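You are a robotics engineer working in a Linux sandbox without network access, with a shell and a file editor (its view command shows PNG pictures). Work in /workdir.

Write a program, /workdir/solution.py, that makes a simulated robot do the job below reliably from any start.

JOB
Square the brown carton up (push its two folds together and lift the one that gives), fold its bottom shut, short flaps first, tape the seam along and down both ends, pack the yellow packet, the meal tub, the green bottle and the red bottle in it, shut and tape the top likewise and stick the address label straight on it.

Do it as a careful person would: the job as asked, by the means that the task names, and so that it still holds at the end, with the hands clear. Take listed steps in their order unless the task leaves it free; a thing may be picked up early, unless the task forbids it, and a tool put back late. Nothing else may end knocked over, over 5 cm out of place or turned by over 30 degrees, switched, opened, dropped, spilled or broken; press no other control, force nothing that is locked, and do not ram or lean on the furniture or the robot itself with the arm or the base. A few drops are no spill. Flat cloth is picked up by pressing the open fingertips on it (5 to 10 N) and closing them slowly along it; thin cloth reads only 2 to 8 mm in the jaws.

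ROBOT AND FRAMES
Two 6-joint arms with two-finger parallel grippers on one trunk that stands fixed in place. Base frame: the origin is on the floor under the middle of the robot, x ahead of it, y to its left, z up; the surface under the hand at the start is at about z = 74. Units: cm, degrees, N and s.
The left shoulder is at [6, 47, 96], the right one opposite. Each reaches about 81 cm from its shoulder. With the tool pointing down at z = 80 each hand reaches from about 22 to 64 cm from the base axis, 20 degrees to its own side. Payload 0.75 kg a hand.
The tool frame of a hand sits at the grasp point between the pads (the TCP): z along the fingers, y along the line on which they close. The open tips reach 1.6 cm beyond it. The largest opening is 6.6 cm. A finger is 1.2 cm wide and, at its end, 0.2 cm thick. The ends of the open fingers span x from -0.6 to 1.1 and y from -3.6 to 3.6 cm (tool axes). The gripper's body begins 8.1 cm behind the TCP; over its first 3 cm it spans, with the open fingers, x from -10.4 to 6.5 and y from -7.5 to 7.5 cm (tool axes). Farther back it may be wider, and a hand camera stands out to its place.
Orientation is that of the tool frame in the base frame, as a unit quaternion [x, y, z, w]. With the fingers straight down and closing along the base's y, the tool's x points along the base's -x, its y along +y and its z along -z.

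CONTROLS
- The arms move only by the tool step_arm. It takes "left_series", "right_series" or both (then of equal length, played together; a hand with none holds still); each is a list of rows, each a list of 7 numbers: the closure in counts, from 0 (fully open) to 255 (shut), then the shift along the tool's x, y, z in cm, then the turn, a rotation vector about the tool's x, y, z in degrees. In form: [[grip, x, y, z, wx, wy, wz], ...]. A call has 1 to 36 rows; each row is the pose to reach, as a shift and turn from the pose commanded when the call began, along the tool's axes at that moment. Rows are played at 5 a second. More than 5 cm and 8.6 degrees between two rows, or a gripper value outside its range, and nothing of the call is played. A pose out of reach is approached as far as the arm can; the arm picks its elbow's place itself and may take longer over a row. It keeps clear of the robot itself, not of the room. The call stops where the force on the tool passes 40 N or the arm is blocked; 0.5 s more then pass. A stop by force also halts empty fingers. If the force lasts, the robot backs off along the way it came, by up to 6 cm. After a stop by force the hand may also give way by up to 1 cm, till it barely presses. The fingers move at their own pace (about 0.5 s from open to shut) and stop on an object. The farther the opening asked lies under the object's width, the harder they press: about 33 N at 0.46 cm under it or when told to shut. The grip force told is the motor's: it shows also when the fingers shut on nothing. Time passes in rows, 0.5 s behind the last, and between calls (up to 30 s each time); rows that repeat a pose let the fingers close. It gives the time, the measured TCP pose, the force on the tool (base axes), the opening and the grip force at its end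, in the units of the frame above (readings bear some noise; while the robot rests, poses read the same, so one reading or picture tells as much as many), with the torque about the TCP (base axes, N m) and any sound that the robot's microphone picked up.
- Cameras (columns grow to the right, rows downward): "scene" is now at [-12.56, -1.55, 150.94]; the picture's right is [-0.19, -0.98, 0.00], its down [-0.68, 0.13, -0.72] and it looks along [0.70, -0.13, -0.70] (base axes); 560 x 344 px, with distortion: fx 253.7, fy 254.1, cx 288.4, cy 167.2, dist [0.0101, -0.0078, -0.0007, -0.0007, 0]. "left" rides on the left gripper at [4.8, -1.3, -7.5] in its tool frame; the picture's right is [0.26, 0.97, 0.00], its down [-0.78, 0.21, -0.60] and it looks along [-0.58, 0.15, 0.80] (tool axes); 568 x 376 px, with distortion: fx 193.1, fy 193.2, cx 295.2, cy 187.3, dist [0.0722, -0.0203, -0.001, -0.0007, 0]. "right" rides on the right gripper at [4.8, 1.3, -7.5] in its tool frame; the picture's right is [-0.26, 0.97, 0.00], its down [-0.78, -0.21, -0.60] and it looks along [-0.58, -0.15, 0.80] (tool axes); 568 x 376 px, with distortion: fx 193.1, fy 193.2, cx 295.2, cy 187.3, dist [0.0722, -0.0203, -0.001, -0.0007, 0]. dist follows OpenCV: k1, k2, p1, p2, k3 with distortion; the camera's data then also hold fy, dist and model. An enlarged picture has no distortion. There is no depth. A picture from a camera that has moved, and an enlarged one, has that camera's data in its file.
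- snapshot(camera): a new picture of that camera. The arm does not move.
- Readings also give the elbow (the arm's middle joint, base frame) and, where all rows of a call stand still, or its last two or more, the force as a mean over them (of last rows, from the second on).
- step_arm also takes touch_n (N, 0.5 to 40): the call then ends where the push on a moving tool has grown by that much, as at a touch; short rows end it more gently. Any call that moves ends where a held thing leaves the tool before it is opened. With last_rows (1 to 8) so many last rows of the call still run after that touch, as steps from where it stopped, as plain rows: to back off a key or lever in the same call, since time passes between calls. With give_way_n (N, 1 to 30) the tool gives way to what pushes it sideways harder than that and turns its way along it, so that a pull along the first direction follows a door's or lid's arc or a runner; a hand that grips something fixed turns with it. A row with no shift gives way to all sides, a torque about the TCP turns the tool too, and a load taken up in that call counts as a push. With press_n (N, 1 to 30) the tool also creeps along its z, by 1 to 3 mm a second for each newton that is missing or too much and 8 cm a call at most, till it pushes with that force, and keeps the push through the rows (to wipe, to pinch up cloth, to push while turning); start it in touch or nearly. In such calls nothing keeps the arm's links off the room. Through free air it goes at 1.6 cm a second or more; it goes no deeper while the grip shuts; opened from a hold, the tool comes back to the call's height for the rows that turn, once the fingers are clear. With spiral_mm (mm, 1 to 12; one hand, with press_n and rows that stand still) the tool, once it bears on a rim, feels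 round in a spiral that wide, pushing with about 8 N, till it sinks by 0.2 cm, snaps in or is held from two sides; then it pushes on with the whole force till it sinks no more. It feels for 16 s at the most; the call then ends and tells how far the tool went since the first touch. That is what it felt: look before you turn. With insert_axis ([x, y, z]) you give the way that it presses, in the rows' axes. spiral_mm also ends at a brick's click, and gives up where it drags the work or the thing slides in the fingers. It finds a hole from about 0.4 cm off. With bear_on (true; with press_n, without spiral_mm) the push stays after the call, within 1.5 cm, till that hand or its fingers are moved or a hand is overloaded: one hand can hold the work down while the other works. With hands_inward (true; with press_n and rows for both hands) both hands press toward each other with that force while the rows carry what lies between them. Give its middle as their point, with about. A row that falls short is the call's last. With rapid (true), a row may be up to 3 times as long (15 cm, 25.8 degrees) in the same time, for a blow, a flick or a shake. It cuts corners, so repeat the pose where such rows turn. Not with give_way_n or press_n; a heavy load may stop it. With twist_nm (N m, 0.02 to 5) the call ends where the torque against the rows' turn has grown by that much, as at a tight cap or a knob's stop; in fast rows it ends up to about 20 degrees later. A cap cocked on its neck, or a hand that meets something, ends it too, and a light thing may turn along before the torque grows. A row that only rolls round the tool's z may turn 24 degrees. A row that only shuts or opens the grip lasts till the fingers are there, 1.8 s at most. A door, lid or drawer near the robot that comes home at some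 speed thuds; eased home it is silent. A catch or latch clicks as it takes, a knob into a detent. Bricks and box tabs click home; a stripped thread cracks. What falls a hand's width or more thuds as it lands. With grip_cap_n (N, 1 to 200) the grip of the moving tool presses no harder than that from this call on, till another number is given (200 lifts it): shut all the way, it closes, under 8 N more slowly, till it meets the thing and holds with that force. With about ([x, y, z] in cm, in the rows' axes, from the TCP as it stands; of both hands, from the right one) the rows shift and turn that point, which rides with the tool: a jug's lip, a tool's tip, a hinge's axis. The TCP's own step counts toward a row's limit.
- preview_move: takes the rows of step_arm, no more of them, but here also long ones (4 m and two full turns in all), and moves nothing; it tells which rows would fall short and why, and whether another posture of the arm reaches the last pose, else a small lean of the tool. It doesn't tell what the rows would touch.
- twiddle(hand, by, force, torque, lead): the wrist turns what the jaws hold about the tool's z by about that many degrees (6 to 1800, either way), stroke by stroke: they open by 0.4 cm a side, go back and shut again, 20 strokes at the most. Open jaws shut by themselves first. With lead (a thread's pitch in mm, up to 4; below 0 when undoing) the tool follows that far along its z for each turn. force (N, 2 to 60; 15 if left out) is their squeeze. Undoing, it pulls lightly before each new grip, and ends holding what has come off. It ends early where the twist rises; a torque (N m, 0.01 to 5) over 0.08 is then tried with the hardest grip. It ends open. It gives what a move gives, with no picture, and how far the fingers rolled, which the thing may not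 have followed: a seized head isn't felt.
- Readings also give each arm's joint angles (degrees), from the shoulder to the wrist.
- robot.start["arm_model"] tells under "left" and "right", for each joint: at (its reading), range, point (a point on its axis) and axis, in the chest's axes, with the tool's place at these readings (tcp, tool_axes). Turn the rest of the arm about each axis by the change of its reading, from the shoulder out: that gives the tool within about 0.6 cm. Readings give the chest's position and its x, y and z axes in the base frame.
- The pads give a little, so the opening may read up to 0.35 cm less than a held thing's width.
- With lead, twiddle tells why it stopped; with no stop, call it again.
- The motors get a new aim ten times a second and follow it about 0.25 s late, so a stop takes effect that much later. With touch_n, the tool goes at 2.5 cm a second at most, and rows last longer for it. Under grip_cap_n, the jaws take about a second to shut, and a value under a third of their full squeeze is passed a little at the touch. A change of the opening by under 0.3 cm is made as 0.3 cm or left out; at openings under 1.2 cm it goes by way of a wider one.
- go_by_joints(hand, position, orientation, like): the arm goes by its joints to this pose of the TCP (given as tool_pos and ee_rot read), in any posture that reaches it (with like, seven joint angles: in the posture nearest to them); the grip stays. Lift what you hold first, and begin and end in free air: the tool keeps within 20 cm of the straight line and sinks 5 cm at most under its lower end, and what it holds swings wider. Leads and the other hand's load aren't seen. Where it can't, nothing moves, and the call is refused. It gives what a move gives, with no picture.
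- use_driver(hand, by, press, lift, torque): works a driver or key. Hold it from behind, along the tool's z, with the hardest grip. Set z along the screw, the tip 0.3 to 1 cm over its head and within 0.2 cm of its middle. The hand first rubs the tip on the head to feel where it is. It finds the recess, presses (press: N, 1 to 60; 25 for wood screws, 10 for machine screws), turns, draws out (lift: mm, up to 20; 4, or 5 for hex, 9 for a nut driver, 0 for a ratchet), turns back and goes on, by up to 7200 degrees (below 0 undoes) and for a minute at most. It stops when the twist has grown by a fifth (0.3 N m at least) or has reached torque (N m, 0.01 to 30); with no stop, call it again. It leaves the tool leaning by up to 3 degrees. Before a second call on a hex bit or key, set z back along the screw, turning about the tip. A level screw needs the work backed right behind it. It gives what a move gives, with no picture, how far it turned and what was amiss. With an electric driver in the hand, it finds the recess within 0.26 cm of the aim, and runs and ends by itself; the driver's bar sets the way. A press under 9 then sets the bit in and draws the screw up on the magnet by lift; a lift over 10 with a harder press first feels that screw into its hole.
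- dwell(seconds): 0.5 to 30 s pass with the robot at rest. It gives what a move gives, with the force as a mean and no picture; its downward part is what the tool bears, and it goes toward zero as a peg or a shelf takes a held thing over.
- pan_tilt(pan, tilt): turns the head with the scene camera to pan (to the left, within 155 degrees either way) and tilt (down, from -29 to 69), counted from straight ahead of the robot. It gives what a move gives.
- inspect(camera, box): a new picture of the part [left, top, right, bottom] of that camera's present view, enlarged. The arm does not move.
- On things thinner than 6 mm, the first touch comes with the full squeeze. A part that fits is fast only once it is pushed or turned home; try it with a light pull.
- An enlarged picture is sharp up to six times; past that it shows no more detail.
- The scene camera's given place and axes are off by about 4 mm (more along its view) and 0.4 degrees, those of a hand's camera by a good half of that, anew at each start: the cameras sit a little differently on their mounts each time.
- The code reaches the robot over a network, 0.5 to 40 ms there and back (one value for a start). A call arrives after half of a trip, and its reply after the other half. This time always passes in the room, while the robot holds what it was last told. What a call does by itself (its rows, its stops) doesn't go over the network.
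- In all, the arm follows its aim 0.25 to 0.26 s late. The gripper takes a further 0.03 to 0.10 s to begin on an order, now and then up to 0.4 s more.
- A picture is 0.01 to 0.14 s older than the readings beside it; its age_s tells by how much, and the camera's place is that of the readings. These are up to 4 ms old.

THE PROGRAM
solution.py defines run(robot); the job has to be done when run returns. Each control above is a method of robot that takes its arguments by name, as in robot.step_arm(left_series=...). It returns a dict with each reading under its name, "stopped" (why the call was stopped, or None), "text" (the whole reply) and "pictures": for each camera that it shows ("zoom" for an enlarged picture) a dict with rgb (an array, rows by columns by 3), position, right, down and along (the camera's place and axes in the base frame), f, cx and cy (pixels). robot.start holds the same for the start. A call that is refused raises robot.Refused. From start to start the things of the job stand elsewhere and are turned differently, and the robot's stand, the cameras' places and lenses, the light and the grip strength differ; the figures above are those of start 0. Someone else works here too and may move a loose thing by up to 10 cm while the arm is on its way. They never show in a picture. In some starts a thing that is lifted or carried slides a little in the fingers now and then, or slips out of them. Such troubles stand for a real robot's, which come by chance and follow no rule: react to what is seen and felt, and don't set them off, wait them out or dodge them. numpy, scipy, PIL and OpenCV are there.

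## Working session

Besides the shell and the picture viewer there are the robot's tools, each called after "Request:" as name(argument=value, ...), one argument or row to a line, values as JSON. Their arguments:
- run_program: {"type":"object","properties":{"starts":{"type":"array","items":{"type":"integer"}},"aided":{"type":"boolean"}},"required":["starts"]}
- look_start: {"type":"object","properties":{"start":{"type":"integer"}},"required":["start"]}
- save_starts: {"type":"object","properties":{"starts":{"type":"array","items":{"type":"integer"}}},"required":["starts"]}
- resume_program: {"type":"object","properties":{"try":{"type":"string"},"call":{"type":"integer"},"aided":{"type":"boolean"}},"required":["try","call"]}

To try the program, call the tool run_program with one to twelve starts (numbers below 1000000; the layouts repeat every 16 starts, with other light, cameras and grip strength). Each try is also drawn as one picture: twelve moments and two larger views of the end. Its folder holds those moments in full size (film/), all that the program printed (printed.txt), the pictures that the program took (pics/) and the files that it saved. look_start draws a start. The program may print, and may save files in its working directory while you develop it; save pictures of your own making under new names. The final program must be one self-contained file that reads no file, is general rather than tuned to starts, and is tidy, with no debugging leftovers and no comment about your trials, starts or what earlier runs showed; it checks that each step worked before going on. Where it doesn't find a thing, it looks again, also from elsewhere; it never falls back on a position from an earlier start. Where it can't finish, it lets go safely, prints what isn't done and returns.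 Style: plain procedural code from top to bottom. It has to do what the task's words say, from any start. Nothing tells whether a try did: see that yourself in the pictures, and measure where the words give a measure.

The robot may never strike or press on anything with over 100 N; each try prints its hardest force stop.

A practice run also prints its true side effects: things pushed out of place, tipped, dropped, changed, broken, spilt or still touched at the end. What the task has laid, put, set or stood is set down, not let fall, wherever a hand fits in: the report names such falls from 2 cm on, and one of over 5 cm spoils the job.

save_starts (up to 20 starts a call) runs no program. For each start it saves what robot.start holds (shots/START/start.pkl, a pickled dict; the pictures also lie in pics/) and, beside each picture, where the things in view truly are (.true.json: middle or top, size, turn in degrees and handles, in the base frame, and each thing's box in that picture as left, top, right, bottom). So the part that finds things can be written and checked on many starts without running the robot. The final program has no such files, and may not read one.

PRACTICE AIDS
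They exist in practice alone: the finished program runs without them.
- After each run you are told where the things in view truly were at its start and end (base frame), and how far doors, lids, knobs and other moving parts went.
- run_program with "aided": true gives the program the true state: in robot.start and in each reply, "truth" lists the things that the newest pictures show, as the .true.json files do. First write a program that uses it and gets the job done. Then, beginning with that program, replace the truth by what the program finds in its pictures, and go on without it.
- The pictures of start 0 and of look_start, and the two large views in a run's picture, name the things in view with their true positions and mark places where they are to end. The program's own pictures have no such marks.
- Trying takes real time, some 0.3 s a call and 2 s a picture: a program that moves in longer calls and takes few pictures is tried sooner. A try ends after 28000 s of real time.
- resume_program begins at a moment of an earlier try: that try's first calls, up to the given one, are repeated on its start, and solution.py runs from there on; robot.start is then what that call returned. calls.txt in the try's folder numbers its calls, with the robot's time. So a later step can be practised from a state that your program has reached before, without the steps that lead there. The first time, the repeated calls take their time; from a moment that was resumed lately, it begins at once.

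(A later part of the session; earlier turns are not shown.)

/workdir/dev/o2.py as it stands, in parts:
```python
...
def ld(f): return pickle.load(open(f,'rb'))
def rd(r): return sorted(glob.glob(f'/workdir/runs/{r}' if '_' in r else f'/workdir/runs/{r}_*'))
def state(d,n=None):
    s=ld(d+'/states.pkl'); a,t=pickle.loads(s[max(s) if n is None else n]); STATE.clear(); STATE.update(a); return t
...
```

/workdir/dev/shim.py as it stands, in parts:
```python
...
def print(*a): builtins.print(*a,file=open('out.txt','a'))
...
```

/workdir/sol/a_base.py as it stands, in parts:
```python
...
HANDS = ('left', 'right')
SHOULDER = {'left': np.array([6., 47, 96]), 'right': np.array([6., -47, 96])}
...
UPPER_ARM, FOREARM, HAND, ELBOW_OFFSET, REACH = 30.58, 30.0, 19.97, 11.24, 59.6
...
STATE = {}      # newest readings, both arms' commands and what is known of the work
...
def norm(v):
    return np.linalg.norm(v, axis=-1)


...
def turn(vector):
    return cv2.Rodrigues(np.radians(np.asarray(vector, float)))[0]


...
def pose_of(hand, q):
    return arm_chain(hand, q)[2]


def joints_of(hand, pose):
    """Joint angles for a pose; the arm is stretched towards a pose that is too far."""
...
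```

```bash
cd /workdir && cat sol/f_tape.py sol/g_pack.py; cat dev/shim.py mk2.py ed.py l.sh v.sh dev/x5.py dev/x6.py dev/o2.py
```

```text
# ---------------------------------------------------------------- the tape gun

GUN_GRIP = np.array([-3.8, -1.7, 2.4])      # in the frame of the lying gun, from the table
GUN_AXES = lean(-10, 0, x=-X)
GUN_LOAD = (6, GUN_AXES.T @ [6, 1.5, .5])
GUN_ON_NOSE = (4.2, (0, 0, 0))
GUN_ROLLER = np.array([14.2, -5.05, 2.9])
ROLLER_IN_HAND = GUN_AXES.T @ (GUN_ROLLER - GUN_GRIP)
GUN_PLAY = np.array([0, 0, 0, 0, 0, .04])   # how the gun turns in the fingers, in degrees per N cm
GUN_NOSE = np.array([14.2, -6.25, 0])
GUN_ASIDE = np.array([48, -66, -8])


def gun_grip(place, axes):
    return placed(GUN_GRIP, on_table(place)), turn(place[2] * Z) @ axes


def grip_gun(axes):
    """Grips the lying gun by its handle and returns where it lies."""
    for _ in range(3):
        place = hover('right', 'tape gun', lambda place: raised(gun_grip(place, DOWN), 11) + (OPEN,))
        pose = gun_grip(place, axes)
        move(right=raised(pose, 4.5) + (5.5,))
        settle('right')
        move(1, right=pose)
        settle('right')
        grip(right=0)
        if 1.8 < gap('right') < 2.6:
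            return place
        grip(right=OPEN)
        withdraw('right')
    require(False, 'the tape gun could not be gripped')


def slide_gun(place):
    """Slides the gripped gun over the table."""
    move(1, right=raised(goal('right'), .8))
    move(2, 4, right=raised(gun_grip(place, DOWN), .8))
    move(1, right=gun_grip(place, DOWN))


def release_gun():
    grip(right=5.5)
    move(2, right=raised(goal('right'), 8))
    withdraw('right')


def gun_raising(place):
    """Poses that roll the gun upright with its nose on the table; lifted flat it would sag in the fingers."""
    nose, axes = placed(GUN_NOSE, on_table(place)), on_table(place)[1]
    return [shifted(swung(swung(gun_grip(place, GUN_AXES), nose, 10 * k * axes[:, 0]), nose, 2.5 * k * axes[:, 1]),
                    [0, 1.4 * k, .3]) for k in range(10)]


def roller_at(along, height, tilt, side=0.):
    """Pose with the roller at this point of the box frame and the handle tilted towards the robot."""
    gun = box_frame()[1] @ turn((90 - tilt) * Y) @ turn(90 * X)
    return placed([along, side, height], box_frame()) + gun @ (GUN_GRIP - GUN_ROLLER), gun @ GUN_AXES


def raise_gun():
    place = grip_gun(GUN_AXES)
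    STATE['right']['load'] = GUN_ON_NOSE
    move(3, 5, right=gun_raising(place))
    STATE['right']['load'] = GUN_LOAD
    move(2, 5, right=[shifted(goal('right'), [0, 3, 4]), roller_at(16, -3, 11, -14)])


def lay_gun(place):
    """Lays the upright gun down on its side at the place."""
    way = gun_raising(place)[::-1]
    move(2.5, 5, wait=1, right=[roller_at(2, 0, 35, -16), raised(way[0], 3)])
    correct('right', point=ROLLER_IN_HAND)
    move(.6, right=way[0])
    relax('right')
    STATE['right']['load'] = GUN_ON_NOSE
    move(3, 5, right=way)
    STATE['right']['load'] = NO_LOAD
    move(wait=1, right=gun_grip(place, GUN_AXES))
    gs('laid')
    release_gun()


def roller_place():
    origin, axes = box_frame()
    return axes.T @ (placed(ROLLER_IN_HAND, where('right')) - origin)


def roll_tape(*way, step=.6):
    """Runs the roller through points (along, height, tilt, force along, force upward) of the box frame."""
    poses, seam = [], box_frame()[1][:, 0]
    for along, height, tilt, level, upward in way:
        q = joints_of('right', roller_at(along, height, tilt))
        axes, points, pose = arm_chain('right', q)
        torque = np.cross(axes, placed(ROLLER_IN_HAND, pose) - points) @ (level * seam + upward * Z)
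        poses.append(pose_of('right', q + (COMPLIANCE + GUN_PLAY) * torque))
    push('left', (1 - .6 * level) * seam - 14 * Z)
    require(move(step, 3, right=poses), 'the tape gun got stuck')
    STATE['right']['trim'] -= .6 * roller_place()[1] * np.cross(Z, seam)
    gs(way[-1])


def tape_seam():
    """Tapes up the far end, along the seam and down the near end, and cuts the tape there."""
    end, top = 12.5, 1.7
    STATE['heard'] = ''
    for press in 5.5, 7:
        move(2, wait=1, right=roller_at(end + 2, -4.2, 11))
        correct('right', point=ROLLER_IN_HAND)
        roll_tape((end, -4.2, 11, 0, 0), (end, -4.2, 11, -press, 0))
        roll_tape((end, -2, 11, -press, 2), (end, .5, 11, -press, 2), step=.4)
        if 'rip' in STATE['heard']:
            break
    require('rip' in STATE['heard'], 'the tape did not stick')
    roll_tape((end, 2.2, 11, -4, 2), (10.5, 2.2, 11, -2, 0), step=.4)
    roll_tape((10, top, 11, -1, -10), (3, top, 11, -1, -10))
    relax('left')
    beside = on_box([-1.5, 5.5, .6], lean(-10, 45, y=X))
    move(2, left=[raised(goal('left'), 3), raised(beside, 3)])
    move(1, left=beside)
    roll_tape((-3, top, 12, -1, -10), step=1)
    roll_tape((-9, top, 14, -1, -10), step=1)
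    roll_tape((-13.5, top, 18, -1, -9))
    roll_tape((-14, 0, 50, 0, 0), (-14, -1.6, 54, 0, -2), step=1.5)
    roll_tape((-end, -1.6, 54, 6, -1))
    roll_tape((-end, -4.9, 54, 6, -2), step=.4)
    require('snap' not in STATE['heard'], 'the tape parted too early')
    for tilt in 38, 31, 24:
        roll_tape((-end, -4.9, tilt, 6, -1), step=1)
        if 'snap' in STATE['heard']:
            break
    relax('right')
    move(1.5, 4, right=[roller_at(-15, -4.5, 35), roller_at(-14, -2, 35, -14)])
    relax('left')
    move(2, left=raised(where('left'), 6))
    withdraw('left')


# ---------------------------------------------------------------- turning the carton over

FLIP_SPOT = np.array([41, -15.5, 0])    # where the turned carton is set down, clear of the goods
PACK_SPOT = np.array([37.5, -4.5, 0])   # where the left hand reaches into it
HOLD_HEIGHT = 13.6                      # of the fingertips on the carton that stands on its top flaps
FULL_HEIGHT = 18.4


def on_walls(place, height, roll=0., out=0.):
    """Poses of both hands with their open fingertips on the long walls of the rolled carton."""
    body = shifted(on_table(place), height * Z)[0], turn(place[2] * Z) @ turn(-roll * Y)
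    slope = np.radians(26 * np.cos(np.radians(roll)) ** 3)
    reach = SHORT / 2 + BOARD + .8 * abs(np.sin(slope)) + out
    return {hand: tip_at(placed(side * reach * Y, body), body[1] @ frame([0, -side, -np.tan(slope)], x=Z))
            for hand, side in zip(HANDS, (1, -1))}


def move_both(*steps, **pace):
    require(move(**pace, **{hand: [step[hand] for step in steps] for hand in HANDS}), 'the carton got stuck')


def turn_over():
    """Takes the carton between both hands, rolls it over and sets it on its taped bottom."""
    place, low = STATE['box'][:3], FULL_HEIGHT - HOLD_HEIGHT
    move_both(on_walls(place, 28, out=5), on_walls(place, HOLD_HEIGHT + .7, out=1.5), wait=1)
    for hand in HANDS:
        correct(hand)
    move_both(on_walls(place, HOLD_HEIGHT), step=.5)
    for force in 5, 10:
        push('left', -force * Y)
        push('right', force * Y)
        move_both(on_walls(place, HOLD_HEIGHT))
    middle = (place + FLIP_SPOT) / 2
    move_both(on_walls(place, HOLD_HEIGHT + 2.5), on_walls(middle, 21), step=1)
    tr('up')
    move_both(*[on_walls(middle, 21, roll) for roll in range(5, 181, 5)], on_walls(FLIP_SPOT, 17, 180), step=1.5)
    move_both(on_walls(FLIP_SPOT, low + 2, 180), step=1.5)
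    tr('low')
    move_both(on_walls(FLIP_SPOT, low - .2, 180), step=.5, wait=1)
    for hand in HANDS:
        push(hand)
    move_both(on_walls(FLIP_SPOT, low, 180, 1.5), step=.5)
    move_both(on_walls(FLIP_SPOT, 15, 180, 2), on_walls(FLIP_SPOT, 26, 180, 5))
    STATE.update(box=np.r_[FLIP_SPOT, -STATE['box'][3], 0, 0, 0, 0], height=TABLE + 10.4, clear=TABLE + 22)
    rest(*HANDS)
    see_box()


def on_long_flap(hand, outward=0.):
    """Pose that pinches the long flap on the hand's side, with the flap bent outward by this angle."""
    side = 1 if hand == 'left' else -1
    pose = on_box([-2 * (side > 0), side * (SHORT + BOARD) / 2, 4.4], lean(-25 * (side > 0), 0, x=-X))
    return about_crease(pose, [0, side * SHORT / 2, .4], -side * outward * X)


def pinch(hand, pose):
    travel(hand, backed(pose, 6) + (5.5,), TABLE + 22)
    settle(hand)
    move(1.5, **{hand: pose})
    grip(**{hand: 0})
    require(gap(hand) > .12, 'a top flap could not be gripped')


def unpinch():
    relax(*HANDS)
    grip(right=4.5)
    grip(left=4.5)
    move_both({hand: backed(goal(hand), 9) for hand in HANDS}, step=2)
    rest(*HANDS)


def spread_box():
    """Brings the carton within the left hand's reach and bends its right flap out of that hand's way."""
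    here = on_long_flap('right')
    there = carried(here, STATE['box'], PACK_SPOT)
    pinch('right', here)
    move(1.2, 2, right=[raised(here, 1.2), raised(there, 1.2)], wait=1)
    correct('right')
    move(.4, right=there)
    STATE['box'][:3] = PACK_SPOT
    see_box([0] * 4)
    pinch('left', on_long_flap('left'))
    push('left', -4 * Z)
    move(right=[about_crease(there, [0, -SHORT / 2, .4], angle * X) for angle in np.r_[5:91:5, 85:39:-5]])
    sh('bent'); tr()
    unpinch()
    see_box([0, 0, 0, -40])


def return_box():
    """Bends the spread flap back, past upright since it springs out again, and slides the carton back."""
    outward = -STATE['box'][7]
    pinch('right', on_long_flap('right', outward))
    move(right=[on_long_flap('right', angle) for angle in np.r_[outward:-22:-5, -22:9:5]])
    pinch('left', on_long_flap('left'))
    move_both({hand: raised(carried(goal(hand), STATE['box'], BOX_SPOT), .3) for hand in HANDS},
              step=.5, wait=1)
    STATE['box'][:3] = BOX_SPOT
    unpinch()
    see_box([0, 0, 0, -7])


# ---------------------------------------------------------------- packing

# Half length, half width and height of each thing.
SIZES = {'yellow packet': (3.75, 2.25, 3.5), 'meal tub': (2.6, 2.6, 4.5), 'green bottle': (2, 2, 8.5),
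         'red bottle': (2, 2, 8.5), 'label': (7, 6, 7.5)}
# Width and height of the grip, the hand's lean, and the thing's x, y and the hand's yaw in the carton.
GOODS = {'yellow packet': (4.4, 2.7, 21, (2.5, -3.1, 100)), 'meal tub': (5.2, 3.7, 21, (-3.1, -3.9, 72)),
         'green bottle': (2.5, 8.4, 36, (8.4, -4.4, 155)), 'red bottle': (2.5, 8.5, 4, (-8.5, -1.5, 0))}
FLOOR = .75


def hand_points(opening):
    """Points on the fingers and on the gripper's body, in the tool frame."""
    def filled(*spans):
        return block(*[np.linspace(a, b, int(b - a) + 2) for a, b in spans])

    half = opening / 2
    fingers = [block((-.5 - 2.2 * t, 1 + 1.8 * t), (-half - .3 - 3.5 * t, half + .3 + 3.5 * t), (1.6 - 9 * t,))
               for t in np.linspace(0, 1, 10)]
    return np.vstack(fingers + [filled((-2.5, 2.5), (-7.5, 7.5), (-9, -8.1)),
                                filled((-10.4, -6), (-2.2, 2.2), (-12, -9.6)),
                                filled((4.5, 6.5), (-2.6, 2.6), (-9.5, -7.2))])


def clearance(points, obstacles):
    """Least distance of the points from blocks on the table, each given as (place, size)."""
    least = np.inf
    for place, size in obstacles:
        origin, axes = on_table(place)
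        beyond = abs((points - origin) @ axes) - size
        least = min(least, (norm(np.maximum(beyond, 0)) + np.minimum(beyond.max(1), 0)).min())
    return least


def plan_grip(name, place, obstacles):
    """The grip that keeps the left hand clear of the thing's neighbours."""
    width, height, slant, _ = GOODS[name]
    points, now = hand_points(min(width + 2, OPEN)), joints_of('left', goal('left'))
    options = []
    for yaw in (place[2] + 180 * np.arange(2) if name in YAWS else range(0, 360, 10)):
        for extra in ((0, -6, 6, -12, 12) if height < 5 else (0,)):
            pose = shifted(on_table(place), height * Z)[0], turn(yaw * Z) @ lean(slant + extra, 0, x=X)
            merit = min(clearance(placed(points, pose), obstacles), 2) + min(reach_margin('left', pose), 0) / 5
            options.append((merit - abs(extra) / 12 - abs(joints_of('left', pose) - now).max() / 200, pose))
    return max(options, key=lambda option: option[0])[1]


def pick(name, neighbours):
    """Grips the thing with the left hand and tells whether it is held."""
    view = snapshot('scene')
    obstacles = [(search(view, other, (47, 15), (24, 24))[0], SIZES[other]) for other in neighbours]
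    obstacles.append((STATE['box'], (LONG / 2 + BOARD, SHORT / 2 + BOARD, FULL_HEIGHT)))
    width = GOODS[name][0]
    place = hover('left', name, lambda place: raised(plan_grip(name, place, obstacles), 9) + (OPEN,))
    pose = plan_grip(name, place, obstacles)
    print(name,'clear',round(clearance(placed(hand_points(min(width+2,OPEN)),pose),obstacles),1),joints_of('left',pose).round())
    move(2, wait=1, left=raised(pose, 3.5) + (min(width + 2, OPEN),))
    for _ in range(2):
        settle('left')
    move(.8, wait=1, left=pose)
    sh('pick',['left'])
    if where('left')[0][2] < pose[0][2] + .9:
        settle('left')
        grip(left=0)
    return abs(gap('left') - width) < .6


def put_in(name):
    """Carries the gripped thing over the flaps and sets it on the carton's floor; tells whether it arrived."""
    width, height, slant, (x, y, yaw) = GOODS[name]

    def inside(up, share=1.):
        point = placed([x * share, y * share, FLOOR + height], on_table(STATE['box']))
        return raised((point, box_frame()[1] @ turn(yaw * Z) @ lean(slant, 0, x=X)), up)

    taken = goal('left')
    move(2.5, 6, left=[raised(taken, up) for up in (4, 10, 16, 22)] + [inside(21, .7)], wait=1)
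    if gap('left') < width - .8:
        return False
    correct('left')
    move(2, left=[inside(16, .7), inside(11, .75)], wait=1)
    correct('left')
    move(1.5, left=[inside(7, .9), inside(4.5)], wait=1)
    sh('in',['left'])
    correct('left', (1, 1, 0))
    for aside in (0, 0), (0, -.8), (-.7 * np.sign(x), -.4), (.7 * np.sign(x), -.4), (0, .8):
        if any(aside):
            move(1.5, left=inside(5))
        move(.8, wait=1, left=[shifted(inside(up), [*aside, 0]) for up in (4.5, -.1)])
        sh('down',['left'])
        if where('left')[0][2] < goal('left')[0][2] + 1.2:
            break
    require(where('left')[0][2] < goal('left')[0][2] + 4, f'there is no room for the {name}')
    zoom([*STATE['box'][:2],84],20)
    held = gap('left') > width - .8
    grip(left=min(width + 1, OPEN))
    move(1.5, left=[inside(3), inside(7, .85), inside(12, .7)])
    snapshot('left')
    move(left=inside(22 - height, .7))
    return held


def pack():
    spread_box()
    mark('spread')
    waiting = list(GOODS)
    while waiting:
        name = waiting.pop(0)
        for _ in range(4):
            if pick(name, waiting + ['label']) and put_in(name):
                break
            grip(left=OPEN)
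            move(2, left=raised(goal('left'), max(STATE['clear'] - goal('left')[0][2], 0)))
            rest('left')
        else:
            require(False, f'the {name} could not be packed')
        rest('left')
        see_box([0, 0, 0, -40])
    mark('packed')
    return_box()


# ---- debug shim
import pickle, time, builtins, traceback
np.set_printoptions(precision=2,suppress=True,linewidth=200)
def print(*a): builtins.print(*a,file=open('out.txt','a'))
DBG={'n':0,'truth':{},'log':[],'states':{},'tag':None}
_call=call
def call(name,**kw):
    DBG['states'][DBG['n']]=pickle.dumps((dict(STATE,read={k:v for k,v in STATE['read'].items() if k!='pictures'}),DBG['truth']))
    r=_call(name,**kw); DBG['n']+=1; n=DBG['n']
    DBG['truth'].update({e['name']:dict(e,n=n) for e in r.get('truth') or []})
    fr=[f'{f.name}:{f.lineno}' for f in traceback.extract_stack()[:-1] if f.name not in('play','move','run','main','<module>','wrapper') and 'solution' in f.filename]
    DBG['log'].append((n,name,kw,{k:v for k,v in r.items() if k!='pictures'},fr))
    if r.get('stopped') and 'left the tool' not in r['stopped']: print('STOP',n,fr,r['stopped'][11:90])
    if 'out of reach' in r.get('text',''): print('SHORT',n,fr,r['text'].split('out of reach')[1].split('\n')[0][35:])
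    if r.get('heard') and r['heard']!='rip': print('HEARD',n,r['heard'])
    return r
_make_view=make_view
def make_view(p,hand=None):
    v=_make_view(p,hand); n=DBG['n']; v['n']=n
    cv2.imwrite(f'v{n:03d}.png',v['rgb'][...,::-1]); pickle.dump(dict(v,rgb=None,truth=DBG['truth']),open(f'v{n:03d}.pk','wb')); return v
_play=play
def play(paths):
    for h,path in paths.items():
        m,k=min((reach_margin(h,within_reach(h,p[:2]))-99*(norm(turn_vector(within_reach(h,p[:2])[1].T@p[1]))>12 and p[0][2]<97),k) for k,p in enumerate(path))
        if m<0: print('REACH',h,DBG['n']+1,[f'{f.name}:{f.lineno}' for f in traceback.extract_stack() if f.name not in('play','move','grip')][-1],joints_of(h,path[k]).round(),round(float(norm(path[k][0]-HAND*path[k][1][:,2]-SHOULDER[h])),1))
    return _play(paths)
def mark(name): print('MARK',name,DBG['n'],STATE['read']['t'])
def sh(tag='',hands=HANDS):
    print(tag,DBG['n'],*[f"{h[0]} {where(h)[0].round(1)} e{(where(h)[0]-goal(h)[0]).round(1)} F{np.round(STATE['read'][h+'_force']).astype(int)} g{gap(h)}" for h in hands])
def lagforce(h):
    q=joints_of(h,read_pose(h)); ax,pt,P=arm_chain(h,q); J=np.cross(ax,P[0]-pt); w=COMPLIANCE/FRICTION_LAG
    return np.linalg.lstsq(J*w[:,None],(STATE[h]['sent']-q)/FRICTION_LAG,rcond=None)[0]
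def tr(tag=''):
    o=[]
    for k,e in DBG['truth'].items():
        if e['n']<DBG['n']: continue
        k=k.replace('brown carton ','')
        if 'now' in e and ('wall' in k and 'left' not in k or 'flap' in k and abs(e['now'])<2): pass
        elif 'now' in e: o.append(''.join(w[0] for w in k.split()[:2])+'=%d'%e['now'])
        elif k=='brown carton': o.append(f"ton {e['centre']} y{e['yaw']:.0f} t{e['tilt']}")
    print(tag,DBG['n'],' '.join(sorted(o)))
_run=globals().get('run')
def run(robot):
    t=time.time()
    try:
        if RESUME:
            ROBOT[:]=[robot]; DBG['n']=RESUME[0]; s,DBG['truth']=pickle.loads(RESUME[1]); STATE.update(s); [STATE[h].setdefault('load',NO_LOAD) for h in HANDS]
        elif 'main' in globals(): begin(robot)
        main() if 'main' in globals() else _run(robot)
    except Exception: print("Error",[f"{f.name}:{f.lineno}" for f in traceback.extract_tb(__import__("sys").exc_info()[2])][2:],traceback.format_exc().splitlines()[-1])
    finally:
        DBG['states'][DBG['n']]=pickle.dumps((STATE,DBG['truth'])); pickle.dump(DBG['states'],open('states.pkl','wb')); pickle.dump(DBG['log'],open('log.pkl','wb')); print('END',DBG['n'],'real',round(time.time()-t))
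def tbox():
    T=DBG['truth']; w=[T[k] for k in('brown carton','brown carton back wall','brown carton left wall','brown carton right wall') if k in T]
    if len(w)<4: w=w[:2]*2
    a,b=sorted((w[:2],w[2:]),key=lambda p:-min(e['n'] for e in p))[0]
    c=(np.array(a['centre'])+b['centre'])/2; d=np.array(a['centre'])-b['centre']
    yaw=a['yaw'] if a is w[0] else np.degrees(np.arctan2(d[1],d[0])); return np.r_[c[:2],wrap(yaw,180)],DBG['n']-min(a['n'],b['n'])
_see_box=see_box
def see_box(*a,**k):
    try: return _see_box(*a,**k)
    finally:
        if DBG['truth']: t,age=tbox(); tr(f"see {STATE['box'][:4].round(1)}{STATE['box'][4:].round().astype(int)} err{(STATE['box'][:3]-t).round(1)}"+'old'*(age>0))
        else: print('see',DBG['n'],STATE['box'].round(1))
TN={'label':'address label','tape gun':'red tape gun'}
_hover=hover
def hover(hand,name,*a):
    p=_hover(hand,name,*a); e=DBG['truth'].get(TN.get(name,name))
    print('hover',DBG['n'],name,p.round(1),*(['err',(p[:2]-e['centre'][:2]).round(1),round(wrap(p[2]-e['yaw'],90))*(name in YAWS)] if e else [])); return p
def gs(tag=''):
    c,C=box_frame(); p,R=where('right'); G=R@GUN_AXES.T; e=DBG['truth'].get('red tape gun'); r=STATE['read']
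    print(tag,DBG['n'],'rol',(C.T@(p+G@(GUN_ROLLER-GUN_GRIP)-c)).round(1),'phi',round(np.degrees(np.arctan2(G[:,0]@C[:,0],-G[2,0]))),*(['inh',(G.T@(np.array(e['centre'])-p)+GUN_GRIP-[0,0,2.9]).round(1),'t',e['tilt'],'box',(tbox()[0]-STATE['box'][:3]).round(1)] if e else []),'F',(C.T@r['right_force']).round().astype(int),'T',round(C[:,1]@r['right_wrist_torque'],2),'g',gap('right'),r.get('heard') or '')
# mk2.py [exp.py ...] [RUN:CALL | RUN_startN:CALL] | final : builds solution.py from sol/*.py
import sys,glob,pickle
src=''.join(open(f).read() for f in sorted(glob.glob('/workdir/sol/*.py')))
if 'final' not in sys.argv:
    st=None
    for a in sys.argv[1:]:
        if ':' in a:
            r,n=a.split(':'); st=(int(n),pickle.load(open(glob.glob(f'/workdir/runs/{r if "_" in r else r+"*"}/states.pkl')[0],'rb'))[int(n)])
    src+=open('/workdir/dev/shim.py').read()+''.join(open(a).read() for a in sys.argv[1:] if a.endswith('.py'))+'RESUME=%r\n'%(st,)
open('/workdir/solution.py','w').write(src)
# helper: rep(file, old, new) / between(file, start, end, new)
def rep(f,a,b,n=1):
    f='/workdir/'+f; s=open(f).read(); assert a in s,('missing',a[:60]); open(f,'w').write(s.replace(a,b) if n==0 else s.replace(a,b,n))
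def cut(f,a,z,b):
    f='/workdir/'+f; s=open(f).read(); i=s.index(a); j=s.index(z,i) if z else len(s); open(f,'w').write(s[:i]+b+s[j:])
A,B,C,D,E,F,G,H=['sol/'+n+'.py' for n in 'a_base b_cal c_see d_carton e_flaps f_tape g_pack h_label'.split()]
#!/bin/bash
# l.sh [N last views | list of numbers] : out.txt of newest run + mosaic
cd /workdir; d=$(ls -d runs/*/ | tail -1); cat $d/out.txt; tail -5 $d/printed.txt
[ -n "$1" ] && python3 - $d "$@" <<'P'
exec(open('dev/o2.py').read()); d=sys.argv[1]; fs=sorted(glob.glob(d+'v*.png'))[-int(sys.argv[2]):]; k=float(sys.argv[3]) if sys.argv[3:] else .8
print([f[-8:-4] for f in fs]); mos([cv2.imread(f) for f in fs],min(3 if len(fs)!=4 else 2,len(fs)),k)
P
true
#!/bin/bash
# v.sh RUN scale n n n ... : mosaic of views
cd /workdir; python3 - "$@" <<'P'
exec(open('dev/o2.py').read()); d=rd(sys.argv[1])[0]; n=sys.argv[3:]; k=float(sys.argv[2])
mos([cv2.imread(f'{d}/v{int(i):03d}.png') for i in n],min(2 if len(n)==4 and k>.65 else 3 if k>.65 else 4,len(n)),k)
P
def main():
    see_box([0]*4); pack(); mark('done'); shut_flaps(); mark('shut'); raise_gun(); tape_seam(); mark('taped'); lay_gun(np.array([51.3,-46.5,-9.8])); see_box([90]*4); mark('end')
def main():
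    relax('right'); move(1.5, 4, right=[roller_at(-15, -4.5, 45), roller_at(-14, -2, 35, -14)]); gs()
    relax('left'); move(2, left=raised(where('left'), 6)); withdraw('left'); zoom([32,-8,80],12)
    lay_gun(np.array([51.3,-46.5,-9.8])); see_box([90]*4); mark('laid')
    p=find('label'); zoom([p[0]-4,p[1],80],9); zoom([72,-12,80],14)
    travel('left',(placed([-16,0,10],on_table(p)),turn(p[2]*Z)@lean(-60,0,y=Y))); snapshot('left')
    travel('left',(placed([-5,13,9],on_table(p)),turn(p[2]*Z)@lean(-10,50,x=Y))); snapshot('left')
import glob,pickle,sys,time
exec(''.join(open(f).read() for f in sorted(glob.glob('/workdir/sol/*.py'))))
np.set_printoptions(precision=2,suppress=True,linewidth=200)
def ld(f): return pickle.load(open(f,'rb'))
def rd(r): return sorted(glob.glob(f'/workdir/runs/{r}' if '_' in r else f'/workdir/runs/{r}_*'))
def state(d,n=None):
    s=ld(d+'/states.pkl'); a,t=pickle.loads(s[max(s) if n is None else n]); STATE.clear(); STATE.update(a); return t
def view(d,n):
    v=ld(f'{d}/v{n:03d}.pk'); v['rgb']=cv2.imread(f'{d}/v{n:03d}.png')[...,::-1].copy()
    v['pose']=camera_pose(v,STATE[v['hand']]['error'] if v['hand'] else STATE['scene_error']); return v
def draw(v,parts,col=(255,255,0),im=None):
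    im=v['rgb'][...,::-1].copy() if im is None else im
    for p in parts: cv2.polylines(im,[cv2.convexHull((project(v,p)*16).round().astype('i4'))],True,col,1,cv2.LINE_AA,4)
    return im
def mos(ims,cols,k=1):
    ims=[cv2.resize(i if i.ndim==3 else cv2.cvtColor(i,cv2.COLOR_GRAY2BGR),(int(560*k),int(344*k)),interpolation=cv2.INTER_AREA) for i in ims]; ims+=[ims[0]*0]*(-len(ims)%cols)
    cv2.imwrite('/workdir/pics/m.png',np.vstack([np.hstack(ims[i:i+cols]) for i in range(0,len(ims),cols)]))
```

```bash
cd /workdir && ls runs | tail -8 && python3 - <<'P'
exec(open('dev/o2.py').read())
rows=[]
for r in ['067','063','062','057','050_start0','050_start5']:
    for d in rd(r):
        try: L=ld(d+'/log.pkl')
        except Exception as e: continue
        for n,name,kw,rep,fr in L:
            if name!='step_arm': continue
            for h in HANDS:
                p=np.array(rep[h+'_tool_pos']);R=Rotation.from_quat(rep[h+'_ee_rot']).as_matrix()
                w=norm(p-HAND*R[:,2]-SHOULDER[h]); q=joints_of(h,(p,R))
                rows.append((w,norm(np.array(rep[h+'_force'])),q[4],n,r,h,fr[-1] if fr else ''))
import collections
for lo,hi in ((0,45),(45,50),(50,54),(54,56),(56,57),(57,58),(58,59),(59,59.5),(59.5,61)):
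    f=np.array([x[1] for x in rows if lo<=x[0]<hi]); 
    if len(f): print(lo,hi,len(f),np.percentile(f,[50,90,100]).round(1))
for x in sorted(rows,key=lambda x:-x[1])[:14]: print([round(v,1) if isinstance(v,float) else v for v in x])
P
cat runs/068*/printed.txt | tail -5; sed -n 274,280p runs/067*/calls.txt | cut -c1-200
```

```text
061_start0
062_start0
063_start0
064_start0
065_start0
066_start0
067_start0
068_start0
0 45 315 [ 2.8  8.1 19.2]
45 50 83 [ 8.3 21.1 22.6]
50 54 166 [12.7 21.2 28.8]
54 56 48 [14.9 22.  23.7]
56 57 23 [11.7 17.6 19.2]
57 58 20 [11.  17.2 20. ]
58 59 23 [ 6.1 13.9 18.3]
59 59.5 19 [13.3 19.4 20.7]
59.5 61 25 [ 9.9 16.1 19.4]
[np.float64(53.8), np.float64(28.8), np.float64(24.6), 73, '057', 'left', 'roll_fold:714']
[np.float64(54.8), np.float64(23.7), np.float64(80.1), 141, '057', 'right', 'shut_flaps:876']
[np.float64(50.9), np.float64(23.5), np.float64(34.9), 175, '062', 'left', 'roll_tape:982']
[np.float64(50.9), np.float64(23.3), np.float64(34.7), 176, '062', 'left', 'roll_tape:982']
[np.float64(53.3), np.float64(22.9), np.float64(72.8), 364, '067', 'right', 'shut_flaps:893']
[np.float64(54.8), np.float64(22.7), np.float64(80.1), 145, '057', 'right', 'shut_flaps:882']
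[np.float64(49.6), np.float64(22.6), np.float64(38.5), 183, '062', 'left', 'roll_tape:982']
[np.float64(49.6), np.float64(22.5), np.float64(39.4), 185, '062', 'left', 'roll_tape:982']
[np.float64(53.9), np.float64(22.3), np.float64(24.3), 74, '057', 'left', 'roll_fold:714']
[np.float64(54.8), np.float64(22.3), np.float64(80.0), 143, '057', 'right', 'shut_flaps:880']
[np.float64(54.8), np.float64(22.2), np.float64(80.2), 152, '057', 'right', 'steer:305']
[np.float64(51.4), np.float64(22.2), np.float64(35.1), 397, '067', 'left', 'roll_tape:1015']
[np.float64(49.6), np.float64(22.1), np.float64(39.3), 187, '062', 'left', 'roll_tape:982']
[np.float64(50.9), np.float64(22.1), np.float64(34.7), 177, '062', 'left', 'roll_tape:982']
274 509.2 s step_arm
275 509.9 s step_arm
276 511.4 s step_arm
277 516.8 s step_arm
278 518.7 s step_arm
279 520.4 s step_arm
280 522.5 s step_arm
```

```bash
cd /workdir && ls runs/068*/ | head -20; sed -n 274,281p runs/068*/calls.txt | cut -c1-200; python3 - <<'P'
exec(open('dev/o2.py').read())
d=rd('067')[0]; L=ld(d+'/log.pkl')
for n,name,kw,rep,fr in L:
    if n in (276,277):
        state(d,n-1); o,A=pose_of('left',STATE['left']['sent']); print(n,fr,rep['text'][:200])
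        for r in kw['left_series']:
            p=o+A@r[1:4]; R=A@turn(r[4:]); print(p.round(1),joints_of('left',(p,R)).round(),norm(p-HAND*R[:,2]-SHOULDER['left']).round(1))
P
```

```text
calls.txt
film
film.png
log.pkl
out.txt
pics
printed.txt
solution.py
states.pkl
v410.pk
v410.png
v419.pk
v419.png
v420.pk
v420.png
v421.pk
v421.png
v422.pk
v422.png
v423.pk
274 509.1 s step_arm
275 509.8 s step_arm
276 511.3 s step_arm
277 514.0 s step_arm
278 516.0 s step_arm
279 517.7 s step_arm
280 519.8 s step_arm
281 519.8 s inspect
276 ['pack:1267', 'pick:1221', 'grip:273'] t: 511.4
left_tool_pos: [47.02, 20.28, 82.32]
left_ee_rot: [0.467, 0.833, -0.11, 0.276]
left_force: [-1.5, -0.2, 6.2]
left_mean force: [-0.72, 0.39, 6.52]
left_wrist_torque: [-0.11, 0.07, -0.04]
left_
[46.6 20.8 81.3] [-28.  25. 113. -53.  16.  79.] 38.1
[46.6 20.8 81.3] [-28.  25. 113. -53.  16.  79.] 38.1
[46.6 20.8 81.3] [-28.  25. 113. -53.  16.  79.] 38.1
[46.6 20.8 81.3] [-28.  25. 113. -53.  16.  79.] 38.1
277 ['pack:1267', 'put_in:1234'] t: 516.8
left_tool_pos: [42.96, -8.51, 104.16]
left_ee_rot: [0.247, 0.895, -0.063, 0.366]
left_force: [-5.8, 14.2, -3.4]
left_wrist_torque: [0.04, 0.08, -0.09]
left_finger_gap: 2.46
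left_gripper_force
[47.  20.6 84.3] [-28.  22. 113. -44.  18.  70.] 38.4
[47.4 20.6 86.6] [-28.  19. 111. -37.  21.  63.] 38.9
[47.4 20.7 88.6] [-28.  17. 110. -32.  23.  57.] 39.3
[47.5 20.8 90.6] [-28.  14. 109. -28.  26.  52.] 39.8
[47.5 20.9 92.6] [-28.  12. 108. -24.  29.  48.] 40.4
[47.6 21.  94.6] [-28.  11. 106. -21.  32.  45.] 41.0
[47.6 21.  96.6] [-28.   9. 104. -19.  35.  42.] 41.8
[47.7 21.1 98.6] [-28.   8. 102. -17.  39.  40.] 42.6
[ 47.7  21.2 100.6] [-28.   6.  99. -15.  42.  37.] 43.5
[ 47.8  21.3 102.6] [-28.   5.  97. -14.  45.  36.] 44.5
[ 47.8  21.4 104.6] [-28.   5.  94. -13.  49.  34.] 45.5
[ 47.6  18.6 103.8] [-32.   7.  92.  -9.  47.  26.] 46.1
[ 47.2  16.1 103.9] [-36.   9.  90.  -4.  46.  18.] 46.8
[ 46.8  13.6 104. ] [-40.  11.  87.   1.  46.  10.] 47.7
[ 46.3  11.1 104. ] [-43.  13.  84.   5.  47.   2.] 48.7
[ 46.    8.7 104.1] [-46.  16.  80.  10.  48.  -5.] 49.9
[ 45.5   6.2 104.2] [-50.  19.  76.  13.  50. -12.] 51.2
[ 45.1   3.7 104.3] [-52.  22.  70.  17.  53. -18.] 52.7
[ 44.7   1.2 104.3] [-55.  26.  64.  20.  56. -23.] 54.3
[ 44.3  -1.2 104.4] [-58.  31.  56.  22.  60. -27.] 56.0
[ 43.9  -3.6 104.4] [-60.  37.  46.  24.  66. -30.] 57.8
[ 43.5  -6.  104.4] [-62.  45.  32.  25.  73. -32.] 59.6
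[ 42.9  -8.5 104.5] [-64.  46.  32.  28.  67. -36.] 59.6
[ 42.9  -8.5 104.5] [-64.  46.  32.  28.  67. -36.] 59.6
```

View /workdir/runs/068_start0/film.png

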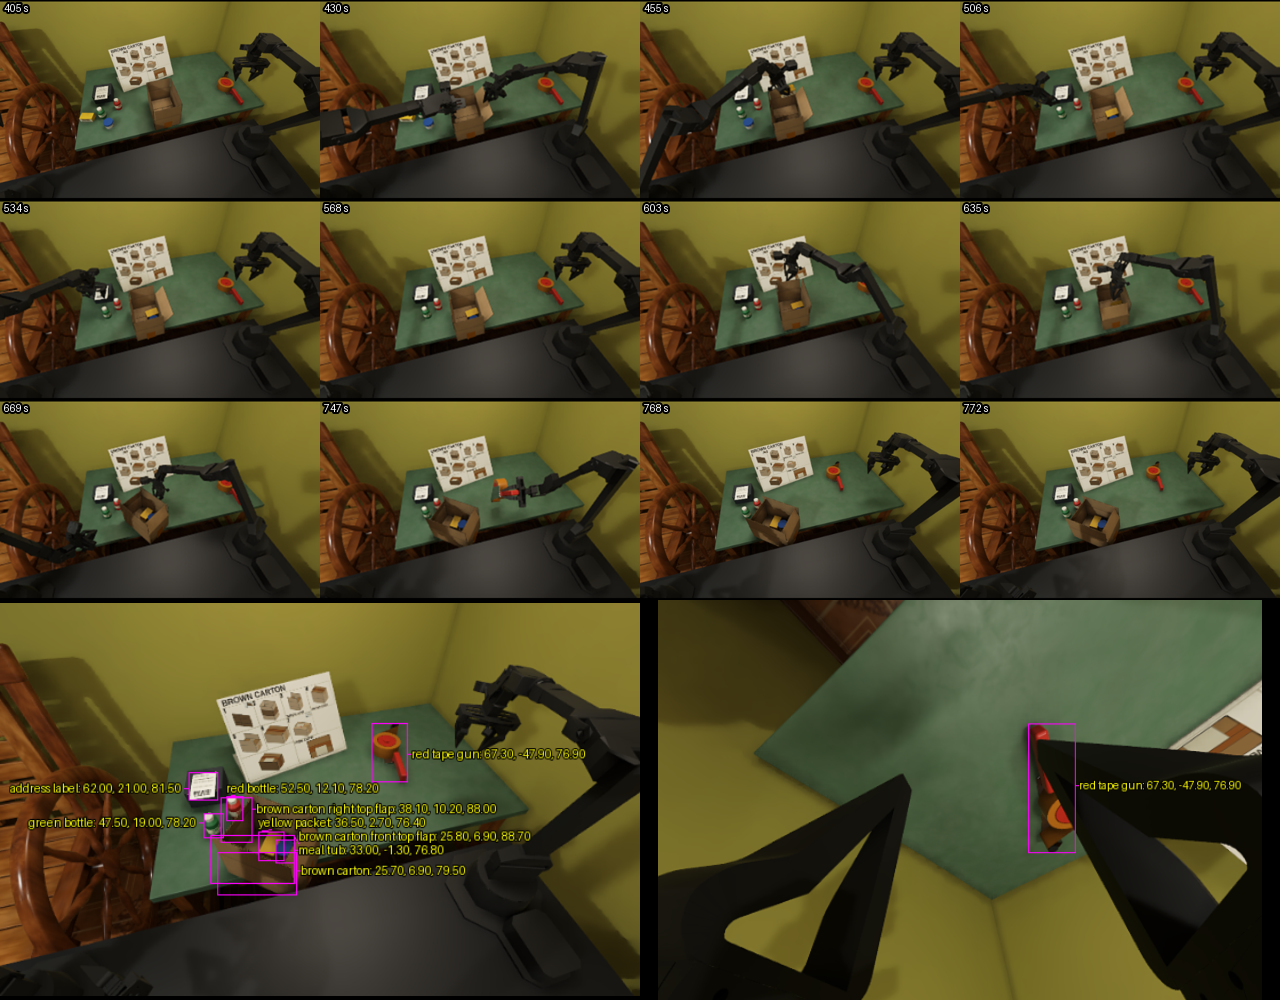

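```bash
cd /workdir && cat runs/068*/out.txt; ls runs/068*/ | grep png; ./v.sh 068 0.8 421 422 424 426
```

```text
 406 rol [ -1.6 -14.   -0.8] phi 43 inh [-0.2  0.4  0.3] t 95 box [-8.   3.7 50. ] F [  2   0 -10] T 0.1 g 2.19 
REACH left 407 main:1354 [ -57.  -22.  153.  142.    7. -144.] 19.6
REACH left 408 travel:306 [ -57.  -25.  152.  109.    5. -111.] 20.4
SHORT 409 ['withdraw:311', 'rest:297']  row 6 (row 6: joint 6 at its end (1 is at the shoulder); short by 1.2 cm and 4.0 degrees)
laid 414 rol [ 30.9 -47.7  -6.6] phi 95 inh [ 5.7 -0.   1.8] t 13 box [-10.3  10.7  50. ] F [0 0 2] T -0.08 g 1.4 
see [35.4  2.1 65.1  3.7][90 83 75 90] err[ 3.4 -0.4 13.1]old 419 ton [25.7, 6.9, 79.5] y52 t90
MARK laid 419 767.3
SHORT 424 ['travel:306']  row 5 (row 5: joint 5 at its end (1 is at the shoulder); short by 1.9 cm and 5.0 degrees)
SHORT 426 ['travel:306']  row 1 (row 1: joint 5 at its end (1 is at the shoulder); short by 2.4 cm and 1.0 degrees)
END 428 real 70
film.png
v410.png
v419.png
v420.png
v421.png
v422.png
v423.png
v425.png
v428.png[ WARN:0@0.189] global loadsave.cpp:275 findDecoder imread_('/workdir/runs/068_start0/v424.png'): can't open/read file: check file path/integrity
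[ WARN:0@0.189] global loadsave.cpp:275 findDecoder imread_('/workdir/runs/068_start0/v426.png'): can't open/read file: check file path/integrity
Traceback (most recent call last):
  File "<stdin>", line 2, in <module>
  File "<string>", line 16, in mos
AttributeError: 'NoneType' object has no attribute 'ndim'
```

```bash
cd /workdir && ./v.sh 068 1.2 422 423; python3 - <<'P'
exec(open('dev/o2.py').read())
import collections
c=collections.Counter()
for d in glob.glob('runs/0[56]*'):
    try: L=ld(d+'/log.pkl')
    except: continue
    for x in L:
        if x[3].get('stopped'): 
            import re
            c[re.sub(r'[\d.]+','N',x[3]['stopped'])[:230]]+=1
for k,v in c.items(): print(v,k)
P
```

```text
1 stopped in row N (right hand): the force on the tool passed its limit at N N (the readings are from after the stop); the commanded pose is now the measured one
```

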